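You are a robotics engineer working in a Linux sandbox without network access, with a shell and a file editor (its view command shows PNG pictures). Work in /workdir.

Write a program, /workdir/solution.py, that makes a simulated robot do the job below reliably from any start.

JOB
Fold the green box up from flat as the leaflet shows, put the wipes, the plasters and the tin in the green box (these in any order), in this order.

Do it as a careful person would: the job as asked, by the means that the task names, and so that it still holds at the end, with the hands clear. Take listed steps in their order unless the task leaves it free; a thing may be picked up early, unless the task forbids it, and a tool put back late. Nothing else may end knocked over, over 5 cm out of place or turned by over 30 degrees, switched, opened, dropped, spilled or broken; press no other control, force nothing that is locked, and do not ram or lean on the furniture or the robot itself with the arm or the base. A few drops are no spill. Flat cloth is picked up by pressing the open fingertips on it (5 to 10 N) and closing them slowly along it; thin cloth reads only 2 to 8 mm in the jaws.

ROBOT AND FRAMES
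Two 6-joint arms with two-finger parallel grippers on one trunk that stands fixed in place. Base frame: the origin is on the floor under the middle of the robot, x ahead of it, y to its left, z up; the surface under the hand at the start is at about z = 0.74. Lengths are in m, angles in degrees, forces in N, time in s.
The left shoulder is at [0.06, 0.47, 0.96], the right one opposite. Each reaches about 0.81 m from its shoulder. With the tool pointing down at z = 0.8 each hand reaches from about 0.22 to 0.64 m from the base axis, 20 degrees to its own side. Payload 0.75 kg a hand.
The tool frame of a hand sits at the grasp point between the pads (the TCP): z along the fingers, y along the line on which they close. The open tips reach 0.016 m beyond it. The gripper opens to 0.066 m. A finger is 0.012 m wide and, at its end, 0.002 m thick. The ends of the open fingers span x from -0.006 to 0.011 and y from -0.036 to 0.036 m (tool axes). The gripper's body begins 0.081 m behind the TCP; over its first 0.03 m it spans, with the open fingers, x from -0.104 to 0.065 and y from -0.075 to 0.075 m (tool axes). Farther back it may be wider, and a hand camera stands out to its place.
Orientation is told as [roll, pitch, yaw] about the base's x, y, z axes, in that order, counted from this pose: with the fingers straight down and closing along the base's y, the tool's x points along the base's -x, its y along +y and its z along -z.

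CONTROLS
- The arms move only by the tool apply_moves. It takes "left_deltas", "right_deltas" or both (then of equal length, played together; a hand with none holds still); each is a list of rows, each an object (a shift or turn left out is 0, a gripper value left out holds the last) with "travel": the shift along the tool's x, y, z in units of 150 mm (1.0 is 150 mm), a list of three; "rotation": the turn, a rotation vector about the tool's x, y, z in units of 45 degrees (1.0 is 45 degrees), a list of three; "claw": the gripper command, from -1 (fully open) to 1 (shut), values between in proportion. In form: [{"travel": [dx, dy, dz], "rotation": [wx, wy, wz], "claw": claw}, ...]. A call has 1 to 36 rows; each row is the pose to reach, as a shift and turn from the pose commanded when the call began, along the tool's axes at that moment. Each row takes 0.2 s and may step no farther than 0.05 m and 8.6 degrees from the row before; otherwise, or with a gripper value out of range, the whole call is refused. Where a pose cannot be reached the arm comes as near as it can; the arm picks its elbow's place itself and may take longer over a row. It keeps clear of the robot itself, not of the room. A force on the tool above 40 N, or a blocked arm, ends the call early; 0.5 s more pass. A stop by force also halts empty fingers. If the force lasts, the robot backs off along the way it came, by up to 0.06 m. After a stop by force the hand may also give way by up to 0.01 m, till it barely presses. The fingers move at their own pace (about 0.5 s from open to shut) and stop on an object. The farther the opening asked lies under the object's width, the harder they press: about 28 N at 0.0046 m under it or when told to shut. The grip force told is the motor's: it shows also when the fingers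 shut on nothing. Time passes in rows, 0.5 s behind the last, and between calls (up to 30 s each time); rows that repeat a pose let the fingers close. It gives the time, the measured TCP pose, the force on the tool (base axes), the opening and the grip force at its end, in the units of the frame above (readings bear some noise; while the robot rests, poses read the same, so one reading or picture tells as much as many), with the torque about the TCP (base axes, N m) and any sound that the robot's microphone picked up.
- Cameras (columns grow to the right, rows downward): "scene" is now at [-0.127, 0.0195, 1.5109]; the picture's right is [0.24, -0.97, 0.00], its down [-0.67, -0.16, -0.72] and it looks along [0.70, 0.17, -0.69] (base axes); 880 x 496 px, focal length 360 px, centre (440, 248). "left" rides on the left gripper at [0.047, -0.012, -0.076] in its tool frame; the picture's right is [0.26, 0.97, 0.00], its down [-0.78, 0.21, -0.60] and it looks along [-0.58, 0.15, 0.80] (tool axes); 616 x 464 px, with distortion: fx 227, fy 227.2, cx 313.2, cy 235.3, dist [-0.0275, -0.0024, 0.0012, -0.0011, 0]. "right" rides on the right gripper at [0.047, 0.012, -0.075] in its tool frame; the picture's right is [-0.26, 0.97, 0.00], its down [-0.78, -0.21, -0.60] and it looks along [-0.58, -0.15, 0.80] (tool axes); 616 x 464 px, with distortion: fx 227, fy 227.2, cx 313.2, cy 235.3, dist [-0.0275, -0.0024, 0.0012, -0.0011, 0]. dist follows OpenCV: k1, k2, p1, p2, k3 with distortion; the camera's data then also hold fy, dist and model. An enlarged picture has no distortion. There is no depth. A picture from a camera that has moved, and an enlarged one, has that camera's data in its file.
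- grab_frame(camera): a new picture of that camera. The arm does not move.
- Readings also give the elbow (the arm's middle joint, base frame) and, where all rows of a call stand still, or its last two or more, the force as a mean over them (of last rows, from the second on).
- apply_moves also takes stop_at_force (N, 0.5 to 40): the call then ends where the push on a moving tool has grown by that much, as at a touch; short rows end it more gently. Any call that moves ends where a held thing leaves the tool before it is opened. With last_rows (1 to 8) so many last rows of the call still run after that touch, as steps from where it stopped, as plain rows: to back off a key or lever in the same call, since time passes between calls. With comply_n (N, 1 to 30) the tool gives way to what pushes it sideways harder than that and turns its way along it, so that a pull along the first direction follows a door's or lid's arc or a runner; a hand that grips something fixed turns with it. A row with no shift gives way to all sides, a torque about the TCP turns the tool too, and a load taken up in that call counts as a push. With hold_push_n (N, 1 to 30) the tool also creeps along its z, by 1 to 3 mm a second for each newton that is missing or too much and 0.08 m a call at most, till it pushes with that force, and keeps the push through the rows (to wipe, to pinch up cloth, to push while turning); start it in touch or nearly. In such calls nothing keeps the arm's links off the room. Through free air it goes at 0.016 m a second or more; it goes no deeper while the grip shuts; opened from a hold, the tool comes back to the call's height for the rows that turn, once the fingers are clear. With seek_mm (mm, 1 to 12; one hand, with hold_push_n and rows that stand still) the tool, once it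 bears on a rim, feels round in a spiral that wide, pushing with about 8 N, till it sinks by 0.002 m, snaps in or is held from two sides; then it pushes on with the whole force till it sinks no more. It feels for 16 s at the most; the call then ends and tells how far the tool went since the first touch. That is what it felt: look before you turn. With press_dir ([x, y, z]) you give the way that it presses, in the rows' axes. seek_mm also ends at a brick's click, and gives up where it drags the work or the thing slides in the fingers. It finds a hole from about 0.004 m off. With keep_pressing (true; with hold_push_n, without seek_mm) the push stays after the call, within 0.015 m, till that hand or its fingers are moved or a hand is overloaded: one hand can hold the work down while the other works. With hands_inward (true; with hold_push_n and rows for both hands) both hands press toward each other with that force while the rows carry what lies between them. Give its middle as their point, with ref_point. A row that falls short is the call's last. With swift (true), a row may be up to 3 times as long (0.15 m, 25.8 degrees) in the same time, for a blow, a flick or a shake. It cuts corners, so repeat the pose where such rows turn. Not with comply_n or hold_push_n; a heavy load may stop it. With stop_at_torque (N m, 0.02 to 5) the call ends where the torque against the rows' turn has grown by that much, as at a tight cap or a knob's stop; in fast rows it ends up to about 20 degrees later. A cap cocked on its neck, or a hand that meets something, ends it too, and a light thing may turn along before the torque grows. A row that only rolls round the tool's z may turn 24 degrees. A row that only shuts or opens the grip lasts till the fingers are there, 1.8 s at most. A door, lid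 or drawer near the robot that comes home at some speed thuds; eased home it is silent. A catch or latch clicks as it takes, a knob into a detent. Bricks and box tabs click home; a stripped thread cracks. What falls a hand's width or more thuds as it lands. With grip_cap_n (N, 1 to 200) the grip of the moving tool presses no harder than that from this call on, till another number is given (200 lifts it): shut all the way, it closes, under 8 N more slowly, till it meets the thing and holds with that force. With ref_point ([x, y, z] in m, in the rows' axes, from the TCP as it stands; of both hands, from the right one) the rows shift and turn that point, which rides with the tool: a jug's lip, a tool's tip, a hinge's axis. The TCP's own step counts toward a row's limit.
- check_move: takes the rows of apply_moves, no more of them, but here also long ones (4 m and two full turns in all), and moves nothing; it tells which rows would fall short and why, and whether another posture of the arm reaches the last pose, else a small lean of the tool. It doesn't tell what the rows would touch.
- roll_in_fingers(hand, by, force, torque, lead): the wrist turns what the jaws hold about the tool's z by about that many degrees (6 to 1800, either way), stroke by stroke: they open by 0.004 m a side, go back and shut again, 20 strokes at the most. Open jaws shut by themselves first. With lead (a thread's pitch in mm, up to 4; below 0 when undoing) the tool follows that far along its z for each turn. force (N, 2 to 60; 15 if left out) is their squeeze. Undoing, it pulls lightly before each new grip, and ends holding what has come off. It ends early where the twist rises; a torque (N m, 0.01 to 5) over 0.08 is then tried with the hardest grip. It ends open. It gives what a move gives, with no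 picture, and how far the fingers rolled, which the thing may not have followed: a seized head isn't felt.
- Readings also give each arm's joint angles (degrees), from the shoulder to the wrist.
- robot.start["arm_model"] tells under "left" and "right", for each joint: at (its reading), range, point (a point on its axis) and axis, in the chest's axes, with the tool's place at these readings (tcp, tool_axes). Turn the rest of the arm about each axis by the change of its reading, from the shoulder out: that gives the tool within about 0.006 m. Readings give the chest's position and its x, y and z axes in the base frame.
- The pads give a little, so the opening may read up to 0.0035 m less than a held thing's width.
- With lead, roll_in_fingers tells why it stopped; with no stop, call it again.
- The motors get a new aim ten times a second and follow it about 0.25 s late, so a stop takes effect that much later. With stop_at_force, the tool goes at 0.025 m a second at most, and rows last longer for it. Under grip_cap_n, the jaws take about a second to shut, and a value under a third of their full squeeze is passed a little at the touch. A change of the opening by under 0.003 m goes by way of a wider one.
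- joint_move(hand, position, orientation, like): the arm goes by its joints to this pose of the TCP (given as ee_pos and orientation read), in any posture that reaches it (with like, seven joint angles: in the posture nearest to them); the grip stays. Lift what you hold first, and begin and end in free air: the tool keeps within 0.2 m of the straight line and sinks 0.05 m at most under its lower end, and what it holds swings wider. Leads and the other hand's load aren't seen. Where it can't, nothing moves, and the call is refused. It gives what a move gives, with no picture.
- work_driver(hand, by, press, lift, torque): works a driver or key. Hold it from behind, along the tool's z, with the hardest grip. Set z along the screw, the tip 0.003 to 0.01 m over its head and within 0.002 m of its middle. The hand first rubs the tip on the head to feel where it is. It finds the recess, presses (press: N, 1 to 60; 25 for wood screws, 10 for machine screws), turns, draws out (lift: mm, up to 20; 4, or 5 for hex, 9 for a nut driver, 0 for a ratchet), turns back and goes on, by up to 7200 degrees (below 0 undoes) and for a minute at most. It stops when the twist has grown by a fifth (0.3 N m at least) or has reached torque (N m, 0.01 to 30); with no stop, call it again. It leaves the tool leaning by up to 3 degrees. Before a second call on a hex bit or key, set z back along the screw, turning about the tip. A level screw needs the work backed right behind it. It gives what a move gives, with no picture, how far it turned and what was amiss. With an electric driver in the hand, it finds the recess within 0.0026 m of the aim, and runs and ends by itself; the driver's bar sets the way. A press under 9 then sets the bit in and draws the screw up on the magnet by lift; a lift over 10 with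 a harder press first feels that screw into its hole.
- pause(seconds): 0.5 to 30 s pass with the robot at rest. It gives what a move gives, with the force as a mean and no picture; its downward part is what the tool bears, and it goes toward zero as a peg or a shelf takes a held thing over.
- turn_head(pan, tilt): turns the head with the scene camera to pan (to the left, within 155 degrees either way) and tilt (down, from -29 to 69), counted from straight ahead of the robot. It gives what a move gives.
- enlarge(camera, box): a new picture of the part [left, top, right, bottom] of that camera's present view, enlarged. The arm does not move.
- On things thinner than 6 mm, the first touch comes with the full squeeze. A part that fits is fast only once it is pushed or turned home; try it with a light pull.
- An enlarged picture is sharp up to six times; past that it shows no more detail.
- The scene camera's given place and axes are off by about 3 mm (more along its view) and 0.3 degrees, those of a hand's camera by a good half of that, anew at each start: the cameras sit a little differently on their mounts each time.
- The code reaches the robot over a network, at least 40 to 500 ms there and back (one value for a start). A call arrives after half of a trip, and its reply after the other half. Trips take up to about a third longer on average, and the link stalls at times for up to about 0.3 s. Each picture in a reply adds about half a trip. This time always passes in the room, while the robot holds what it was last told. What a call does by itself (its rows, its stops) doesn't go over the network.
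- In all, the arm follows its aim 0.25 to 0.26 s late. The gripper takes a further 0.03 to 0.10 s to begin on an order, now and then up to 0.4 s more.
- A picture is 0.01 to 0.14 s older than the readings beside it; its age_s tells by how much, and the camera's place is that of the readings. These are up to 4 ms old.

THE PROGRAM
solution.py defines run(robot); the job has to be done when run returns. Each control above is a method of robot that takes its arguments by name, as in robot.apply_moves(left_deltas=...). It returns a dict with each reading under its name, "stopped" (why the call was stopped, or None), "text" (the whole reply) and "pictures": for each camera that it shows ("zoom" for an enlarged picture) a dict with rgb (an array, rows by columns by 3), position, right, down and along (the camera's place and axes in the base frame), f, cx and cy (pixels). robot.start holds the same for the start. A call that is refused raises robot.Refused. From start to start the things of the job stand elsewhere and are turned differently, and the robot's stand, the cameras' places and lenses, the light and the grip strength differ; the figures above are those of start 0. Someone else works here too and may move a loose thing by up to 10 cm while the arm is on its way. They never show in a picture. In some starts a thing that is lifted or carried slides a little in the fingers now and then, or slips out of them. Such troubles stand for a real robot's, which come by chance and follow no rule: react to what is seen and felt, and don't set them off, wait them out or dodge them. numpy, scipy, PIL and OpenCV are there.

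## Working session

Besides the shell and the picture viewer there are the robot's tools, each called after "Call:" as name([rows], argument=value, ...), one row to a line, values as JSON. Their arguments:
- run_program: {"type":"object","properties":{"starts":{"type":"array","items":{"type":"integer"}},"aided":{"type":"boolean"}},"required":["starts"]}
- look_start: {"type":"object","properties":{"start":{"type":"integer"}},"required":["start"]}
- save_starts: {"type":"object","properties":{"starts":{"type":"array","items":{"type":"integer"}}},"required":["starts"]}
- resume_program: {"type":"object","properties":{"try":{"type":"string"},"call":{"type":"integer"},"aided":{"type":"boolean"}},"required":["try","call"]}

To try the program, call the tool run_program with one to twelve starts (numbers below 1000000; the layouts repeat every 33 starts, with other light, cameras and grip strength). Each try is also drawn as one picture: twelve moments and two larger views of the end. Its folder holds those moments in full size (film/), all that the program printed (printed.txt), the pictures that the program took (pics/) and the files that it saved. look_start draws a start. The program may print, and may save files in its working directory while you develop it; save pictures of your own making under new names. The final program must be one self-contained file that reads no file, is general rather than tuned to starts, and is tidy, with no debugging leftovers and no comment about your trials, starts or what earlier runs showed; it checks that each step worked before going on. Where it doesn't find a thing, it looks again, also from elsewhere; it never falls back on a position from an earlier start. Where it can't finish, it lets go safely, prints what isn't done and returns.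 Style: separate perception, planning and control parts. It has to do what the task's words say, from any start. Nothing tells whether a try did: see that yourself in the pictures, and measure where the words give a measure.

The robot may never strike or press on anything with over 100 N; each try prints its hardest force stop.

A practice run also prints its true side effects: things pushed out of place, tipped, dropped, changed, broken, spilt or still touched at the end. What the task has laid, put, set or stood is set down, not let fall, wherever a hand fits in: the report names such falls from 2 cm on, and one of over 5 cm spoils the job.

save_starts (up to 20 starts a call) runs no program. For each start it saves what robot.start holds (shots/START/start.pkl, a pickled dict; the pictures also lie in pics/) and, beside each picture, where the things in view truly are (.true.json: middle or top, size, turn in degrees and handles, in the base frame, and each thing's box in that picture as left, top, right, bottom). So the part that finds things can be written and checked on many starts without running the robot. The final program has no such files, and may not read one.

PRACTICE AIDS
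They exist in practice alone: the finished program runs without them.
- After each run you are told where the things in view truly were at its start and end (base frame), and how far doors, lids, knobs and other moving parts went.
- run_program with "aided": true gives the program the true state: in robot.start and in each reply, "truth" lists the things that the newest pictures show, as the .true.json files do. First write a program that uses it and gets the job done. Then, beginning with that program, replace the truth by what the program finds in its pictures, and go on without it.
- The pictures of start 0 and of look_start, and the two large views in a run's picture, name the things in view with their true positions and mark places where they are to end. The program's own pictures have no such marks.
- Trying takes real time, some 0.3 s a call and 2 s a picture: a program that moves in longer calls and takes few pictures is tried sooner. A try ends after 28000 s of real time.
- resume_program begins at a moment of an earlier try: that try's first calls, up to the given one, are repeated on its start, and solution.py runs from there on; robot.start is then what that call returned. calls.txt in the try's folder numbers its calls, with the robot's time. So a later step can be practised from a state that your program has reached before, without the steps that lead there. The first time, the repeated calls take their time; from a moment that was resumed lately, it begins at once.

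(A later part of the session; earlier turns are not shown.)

```bash
cd /workdir && wc -l src/*.py && ls runs | tail -5
```

```text
   255 src/a_geo.py
   252 src/b_see.py
   129 src/c_find.py
    69 src/d_goods.py
   507 src/e_plan.py
   501 src/g_ctl.py
   439 src/h_job.py
  2152 total
072_start25
073_start0
074_start0
075_start20
076_start20
```

```bash
cd /workdir && cat src/h_job.py
```

```text
# ---------------------------------------------------------------------------------------------
# JOB
# ---------------------------------------------------------------------------------------------

HEAD_VIEWS = ((10, 55), (-15, 60), (35, 55))
CALIBRATION_VIEWS = ((0, 0), (22, 55), (-22, -55), (0, 20))
SHIFTS = np.array([(0, 0, 0), (20, 0, 0), (-20, 0, 0), (0, 14, 0), (0, -14, 0)]) * MM
SURE, UNSURE, FOUND = 0.25, 0.6, 0.7
ALL_PARTS = ("F", "B", *EARS, "L", "R")
PINCH_ROLLS = (-2.0, -1.4, -2.6)
ATTEMPTS = {"pinch": 10, "raise": 5, "tuck": 6}


class Unfinished(Exception):
    """The job cannot be carried on."""


class Job:
    def __init__(self, robot):
        self.rig = Rig(robot)
        self.left, self.right = self.rig.arms["left"], self.rig.arms["right"]
        self.planner, self.calibrated, self.attempts, self.clicks = None, set(), Counter(), Counter()
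        self.outside, self.inside, self.packed = {}, {}, set()

    @property
    def box(self):
        return self.rig.belief.box

    @property
    def latched(self):
        """The ends whose two tabs have clicked, or which have been pressed home as often as makes sense."""
        return [end for end in "LR" if self.clicks[end] >= 2 or self.attempts[f"press {end}"] >= 3]

    def travel(self, arm, p, R, opening=None, floor=TRAVEL_Z, **options):
        """Takes a hand to a pose through free air, by way of its parking place if need be."""
        here, axes = arm.goal
        if np.linalg.norm(p - here) < 0.03 and np.linalg.norm(rotvec(axes.T @ R)) < 20:
            return arm.go(p, R, opening, **options)
        if here[2] < floor - 0.005:
            arm.rise(floor - here[2])
        high = p + Z * max(0, floor - p[2])
        path = arm.swing_path(high, R, floor)
        if self.planner and not self.planner.is_clear(arm.hand, [arm.wanted] + path):
            arm.swing(arm.swing_path(PARK[arm.hand][0], arm.goal[1], floor), opening, **options)
            path = arm.swing_path(high, R, floor)
        arm.swing(path + ([arm.joints(q, R) for q in np.linspace(high, p, 9)] if high[2] > p[2] else []), opening, **options)

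    def park(self, arm):
        if np.linalg.norm(arm.goal[0] - PARK[arm.hand][0]) > 0.03:
            arm.swing(arm.swing_path(*PARK[arm.hand], min(TRAVEL_Z, arm.goal[0][2])))
            arm.command(*arm.aim)

    def let_go(self):
        """Puts back what a hand carries, opens the jaws a little and lifts both hands clear."""
        for arm in self.rig.arms.values():
            try:
                if arm.holding:
                    self.travel(arm, *at_height(arm.origin, CARRY_Z), floor=CARRY_Z)
                    set_down(arm, arm.origin)
            except Interrupted:
                arm.take_over()
            arm.load = None
            try:
                if arm.width < 0.025:
                    arm.grip(0.03)
                elif arm.told("grip_force") > 3:
                    arm.grip(min(arm.width + 0.01, FULL_OPEN))
                if arm.goal[0][2] < TRAVEL_Z:
                    arm.back_off(0.03, loaded=True)
                    arm.rise(max(TRAVEL_Z - arm.goal[0][2], 0))
            except Interrupted:
                arm.take_over()

    def survey(self):
        """Parks the hands, finds the blank and maps the table."""
        for arm in self.rig.arms.values():
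            arm.take_over(PARK[arm.hand])
            self.park(arm)
        ahead = Box(np.r_[0.35, 0.0, 0, np.zeros(len(HINGES))])
        for pan, tilt in HEAD_VIEWS:
            self.rig.call("turn_head", pan=pan, tilt=tilt)
            spot = search_box(ahead, self.rig.picture("scene"), np.arange(-90, 90, 4), 0.6)
            belief = self.rig.belief.copy()
            belief.assume(np.arange(15), ahead.moved(spot).state, [0.01, 0.01, 3] + [1] * len(HINGES))
            sighting = sight_box(belief, [self.rig.close_up(belief.box.p, 100)])
            if sighting.doubt < UNSURE:
                self.rig.belief = sighting.belief
                self.planner = Planner(self.rig, TableMap(self.rig.overview, self.box))
                return
        raise Unfinished("the flat box was not found")

    def pictures(self, point, arms):
        return [self.rig.close_up(point + Z * 0.03)] + [self.rig.picture(arm.hand) for arm in arms]

    def sight(self, prior, pics, changed=(), reaches=(16, 10, 6, 4, 3)):
        """Fits a belief to the pictures; what is latched is known."""
        prior = prior.copy()
        prior.loosen(BOX, [0.0005, 0.0005, 0.2] + [0.3] * len(HINGES))
        for end in self.latched:
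            prior.expect(0.5, **locked_angles(end))
        if len(self.latched) == 2:
            prior.expect(1.2, F=87, B=87)
        for pic in pics[1:]:
            prior.loosen(ARM[pic.source], ARM_DRIFT)
        return sight_box(prior, pics, [part for part in changed if part[0] not in self.latched], reaches)

    def observe(self, arms, changed=()):
        """Updates the belief from where the hands are; tells whether the box showed well enough for that."""
        sighting = self.sight(self.rig.belief, self.pictures(self.box.p, arms), changed)
        unmoved = np.abs((sighting.box.state - self.box.state)[:3] / [0.003, 0.003, 1.5]).max() < 1
        if seen := sighting.doubt < (UNSURE if unmoved else SURE):
            self.rig.belief = sighting.belief
        return seen

    def look(self, arms, changed=()):
        if not self.observe(arms, changed):
            self.look_again(changed)

    def look_again(self, changed=()):
        """Takes the hands out of the way and searches for the box, from one view after another."""
        self.let_go()
        self.park(self.right)
        self.expect_change(**sprung_back(self.box))
        for attempt, (pan, tilt) in enumerate(HEAD_VIEWS):
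            self.park(self.left)
            self.rig.call("turn_head", pan=pan, tilt=tilt)
            found = self.box.moved(search_box(self.box, self.rig.picture("scene"), np.arange(-60, 61, 3), 0.3))
            pics = self.pictures(found.p, [])
            if view := self.planner.view_pose("left", found.p):
                self.travel(self.left, *view, FULL_OPEN)
                pics.append(self.rig.picture("left"))
            sightings = []
            for shift in SHIFTS:
                prior = self.rig.belief.copy()
                prior.assume(np.arange(3), [*found.point("base", shift)[:2], found.yaw], [0.01, 0.01, 3])
                sightings.append(self.sight(prior, pics, ALL_PARTS if attempt else changed))
                if sightings[-1].doubt < SURE / 2:
                    break
            best = max(sightings, key=lambda sighting: sighting.score)
            if best.doubt < (SURE, 0.4, UNSURE)[attempt]:
                self.rig.belief = best.belief
                return
        raise Unfinished("the box cannot be made out")

    def calibrate(self, arm):
        """Looks at the box from several sides, which shows how the arm's readings err."""
        if arm.hand in self.calibrated:
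            return
        self.count(f"calibrating the {arm.hand} arm", 3)
        self.park(self.right if arm is self.left else self.left)
        seen = 0
        for roll, spin in CALIBRATION_VIEWS:
            view = self.planner.view_pose(arm.hand, self.box.p, roll, spin)
            if view:
                self.travel(arm, *view, FULL_OPEN)
                reaches = (40, 40, 25, 12, 8, 4, 3)[2 * (seen > 1):]
                sighting = self.sight(self.rig.belief, self.pictures(self.box.p, [arm]), reaches=reaches)
                if sighting.doubt < SURE:
                    self.rig.belief, seen = sighting.belief, seen + 1
        if seen < 2:
            raise Interrupted(f"the {arm.hand} camera does not show the box")
        self.calibrated.add(arm.hand)

    def get_ready(self, ways):
        """Brings the hands to where their ways begin and makes sure that the box is still in place."""
        before, arms = self.box, [self.rig.arms[way.hand] for way in ways]
        for arm in arms:
            self.calibrate(arm)
        if self.right not in arms:
            self.park(self.right)
        for arm, way in zip(arms, ways):
            self.travel(arm, *way.start(before))
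        self.look(arms)
        at_start = all(np.linalg.norm(arm.goal[0] - way.start(self.box)[0]) < 0.015 for arm, way in zip(arms, ways))
        return at_start and abs(self.box.yaw - before.yaw) < 5

    def expect_change(self, spot=None, **angles):
        belief = self.rig.belief
        belief.assume(np.arange(3), self.box.state[:3] if spot is None else spot, [0.01, 0.01, 5])
        belief.loosen(slice(3, 15), [2] * len(HINGES))
        belief.expect(6, **angles)

    def move_box(self, way, path):
        if not self.get_ready([way]):
            return
        path = path + np.outer(np.linspace(1, 0, len(path)), self.box.state[:3] - path[0])
        (slide_box if "wall" in way.options else drag_box)(self.left, self.box, path, **way.options)
        self.expect_change(path[-1])
        self.look([self.left])

    def fold(self, step, way):
        if self.get_ready([way]):
            options = dict(way.options)
            if step.kind == "pinch":
                options["roll"] = PINCH_ROLLS[(self.attempts[step.name] - 1) % 3] if self.box.angle[step.part] < 8 else 0
            FOLDS[step.kind](self.left, self.box, step.part, **options)
            self.expect_change(**step.result)
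            self.look([self.left], [step.part])

    def square_up(self, end):
        """With the flap held up, looks at the box and corrects the long walls till both stand upright."""
        held = other(end)
        self.expect_change(F=87, B=87, **{end + "o": 86}, **dict.fromkeys(EARS, 88))
        for correction in range(3):
            if not self.observe([self.left, self.right], ("F", "B", held)):
                return
            lower = min(self.box.angle["F"], self.box.angle["B"])
            if self.box.angle[end + "o"] < 70 or lower < (77, 80, 83)[correction]:
                raise Interrupted("the walls have not come up")
            if lower > 86.5 or correction == 2 or is_locked(self.box, held):
                return
            level_walls(self.right, self.box)
            self.expect_change()

    def tuck(self, step, ways):
        """Locks one end with the left hand while the right hand holds the other end."""
        if not self.get_ready(ways):
            return
        end, held, curled = step.part, other(step.part), is_curled(self.box, step.part)
        if is_locked(self.box, held):
            hold_end(self.right, self.box, held, **ways[1].options)
            lift_flap(self.left, self.box, end)
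        else:
            along = hold_ears(self.right, self.box, held, **ways[1].options)
            lift_flap(self.left, self.box, end)
            draw_walls_up(self.right, self.box, held, along=along, **ways[1].options)
        self.square_up(end)
        if not curled:
            push_flap_over(self.left, self.box, end)
        roll_flap(self.left, self.box, end)
        self.right.back_off(0.07, loaded=True)
        self.right.command(*self.right.aim)
        self.expect_change(**step.result, **{held + "F": 85, held + "B": 85})
        self.look([self.left, self.right], [end, held])

    def count(self, name, limit):
        self.attempts[name] += 1
        if self.attempts[name] > limit:
            raise Unfinished(f"gave up on: {name}")

    def make_room(self, steps, margin):
        """Moves the box if the steps have too little margin where it is and more elsewhere; tells whether it did."""
        move = f"move the box to {steps[0].name}"
        if margin >= ENOUGH or self.attempts[move] >= 6:
            return False
        way, path, better = self.planner.relocation(self.box, steps)
        if better < margin + 0.006 or len(path) < 2:
            return False
        self.attempts[move] += 1
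        self.move_box(way, path)
        return True

    def next_fold(self, groups):
        """Does one of the folds that are due, or moves the box to where it can be done."""
        rated = [(step, *self.planner.best_ways(step, self.box)) for step in groups[0]]
        step, ways, margin = max(rated, key=lambda option: option[2])
        if self.make_room([later for group in groups for later in group], margin):
            return
        if margin < -0.005:
            raise Unfinished(f"no place found to {step.name}")
        self.count(step.name, ATTEMPTS.get(step.kind, 5))
        clicks = self.rig.clicks
        try:
            self.tuck(step, ways) if step.kind == "tuck" else self.fold(step, ways[0])
        except Interrupted as reason:
            print(f"Interrupted ({step.name}):", reason)
            if isinstance(reason, OutOfReach):
                self.planner.setbacks.append((step.name, self.box.state[:3]))
            self.look_again(step.touches)
        finally:
            self.clicks[step.part] += self.rig.clicks - clicks

    def fold_box(self):
        while groups := folds_to_do(self.box, self.latched):
            try:
                self.calibrate(self.left)
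                self.next_fold(groups)
            except Interrupted as reason:
                print("Interrupted:", reason)
                self.look_again()

    @property
    def things(self):
        """The goods where they were last seen; those inside the box move with it."""
        return self.outside | {name: thing.carried(ORIGIN, frame_of(self.box)) for name, thing in self.inside.items()}

    def note(self, thing):
        self.forget(thing.name)
        if self.box.room_inside(thing.p) > 0:
            self.inside[thing.name] = thing.carried(frame_of(self.box), ORIGIN)
        else:
            self.outside[thing.name] = thing

    def forget(self, name):
        self.outside.pop(name, None)
        self.inside.pop(name, None)

    def searching_pictures(self, last):
        """Pictures of the table: as things stand, then with the hands aside, then from the hands' own cameras."""
        yield self.rig.picture("scene")
        for arm in self.rig.arms.values():
            self.park(arm)
        for pan, tilt in HEAD_VIEWS[::-1]:
            self.rig.call("turn_head", pan=pan, tilt=tilt)
            yield self.rig.picture("scene")
        for place in [self.box.p] + ([last.p] if last else []):
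            for arm in self.rig.arms.values():
                if view := self.planner.view_pose(arm.hand, place):
                    self.travel(arm, *view, FULL_OPEN)
                    yield self.rig.picture(arm.hand)
                    self.park(arm)

    def find(self, name):
        """Searches for one of the goods, in one picture after another."""
        for pic in self.searching_pictures(self.things.get(name)):
            for place in likely_places(name, pic):
                thing, sureness = sight_thing(name, place, self.rig.close_up(place, 45) if pic.source == "scene" else pic, self.box)
                if sureness > FOUND:
                    return self.note(thing)
        self.forget(name)
        raise Unfinished(f"the {name} cannot be found")

    def check(self, thing, spread, arm, scene=True):
        """Fits a thing to the hand's view of it, else to the scene camera's; None if it is not there."""
        for camera in (arm.hand, "scene")[:1 + scene]:
            pic = self.rig.close_up(thing.p, 45) if camera == "scene" else self.rig.picture(camera)
            seen, sureness = fit_thing(thing, spread, [Patches(thing.name, pic)], self.box)
            if sureness > FOUND:
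                return seen
        return None

    def packing(self, name):
        thing, others = self.things[name], [thing for thing in self.things.values() if thing.name != name]
        slot = free_slot(thing, [local for local in self.inside.values() if local.name != name])
        return Packing(thing, self.planner.grasps(thing, [self.box, *others]), slot)

    def transfer(self, step, way):
        """Carries one of the goods to its slot, and looks before taking it and before setting it down."""
        arm, thing, (grasp, release) = self.rig.arms[way.hand], step.thing, way.options.values()
        self.calibrate(arm)
        self.park(self.right if arm is self.left else self.left)
        self.travel(arm, *grasp.hover(thing, TRAVEL_Z), grasp.opening)
        for height in (TRAVEL_Z, thing.top + grasp.dip + 0.025):
            arm.go(*grasp.hover(thing, height))
            seen = self.check(thing, AT_REST, arm)
            if not seen or np.linalg.norm(seen.p - thing.p) > 0.015:
                return arm.go(*grasp.hover(thing, TRAVEL_Z))
            thing = seen.placed(seen.p, thing.R) if thing.round else seen
        pick_up(arm, thing, grasp)
        self.travel(arm, *at_height(way.start(self.box), CARRY_Z), floor=CARRY_Z)
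        if not arm.holding:
            raise Interrupted(f"{thing.name}: slipped out")
        if not self.observe([arm]):
            raise Interrupted("the box is not where it was")
        slot = step.slot.carried(ORIGIN, frame_of(self.box))
        pose = release.pose(slot)
        held = slot.carried(pose, arm.pose)
        seen = self.check(held, IN_HAND, arm, scene=False) or held
        set_down(arm, (pose[0] + held.p - seen.p, pose[1]))
        self.expect_change()
        self.look([arm])
        seen = self.check(slot, ANYHOW, arm)
        if seen and lies_in(self.box, seen):
            self.note(seen)
            self.packed.add(thing.name)

    def next_transfer(self, name):
        """Puts one of the goods into the box, or moves the box to where that and what follows can be done."""
        self.find(name)
        step = self.packing(name)
        if not step.ways(self.box)[0]:
            if lies_in(self.box, step.thing):
                return self.packed.add(name)
            raise Unfinished(f"no way found to take the {name}")
        later = [self.packing(other) for other in self.outside if other != name]
        steps = [step] + [other for other in later if other.ways(self.box)[0]]
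        ways, margins = zip(*(self.planner.best_ways(other, self.box, WANTED) for other in steps))
        first = not self.inside and not self.attempts[f"move the box to {step.name}"]
        if self.make_room(steps, min(margins) if first else margins[0]):
            return
        if margins[0] < -0.005:
            raise Unfinished(f"no place found to {step.name}")
        self.transfer(step, ways[0][0])

    def pack(self, name):
        while name not in self.packed:
            self.count(f"packing the {name}", 10)
            try:
                self.next_transfer(name)
            except Interrupted as reason:
                print(f"Interrupted (pack the {name}):", reason)
                self.look_again()

    def find_goods(self):
        """With the hands aside, looks where the box and the goods are, and which of them no longer lie in it."""
        for arm in self.rig.arms.values():
            self.park(arm)
        self.look([])
        for name in GOODS:
            try:
                self.find(name)
            except Unfinished as reason:
                print("Not seen:", reason)
        self.packed = {name for name in self.packed if name in self.inside}

    def pack_goods(self):
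        self.find_goods()
        for _ in range(2):
            for name in GOODS:
                try:
                    self.pack(name)
                except Unfinished as reason:
                    print("Left for now:", reason)
            self.find_goods()
            if len(self.packed) == len(GOODS):
                break

    def report(self):
        folds = [step.name for group in folds_to_do(self.box, self.latched) for step in group] if self.planner else ["all"]
        missing = [f"folding the box ({', '.join(folds)})"] if folds else []
        missing += [f"end {end} of the box was not heard to lock" for end in self.latched if self.clicks[end] < 2]
        missing += [f"putting the {name} in" for name in GOODS if name not in self.packed]
        print("Not done: " + "; ".join(missing) if missing else "Done: the box is folded and holds all three goods.")

    def run(self):
        try:
            self.survey()
            self.fold_box()
            self.pack_goods()
        except (Unfinished, Interrupted) as reason:
            print("Stopped:", reason)
            self.let_go()
        self.report()


def run(robot):
    Job(robot).run()
```

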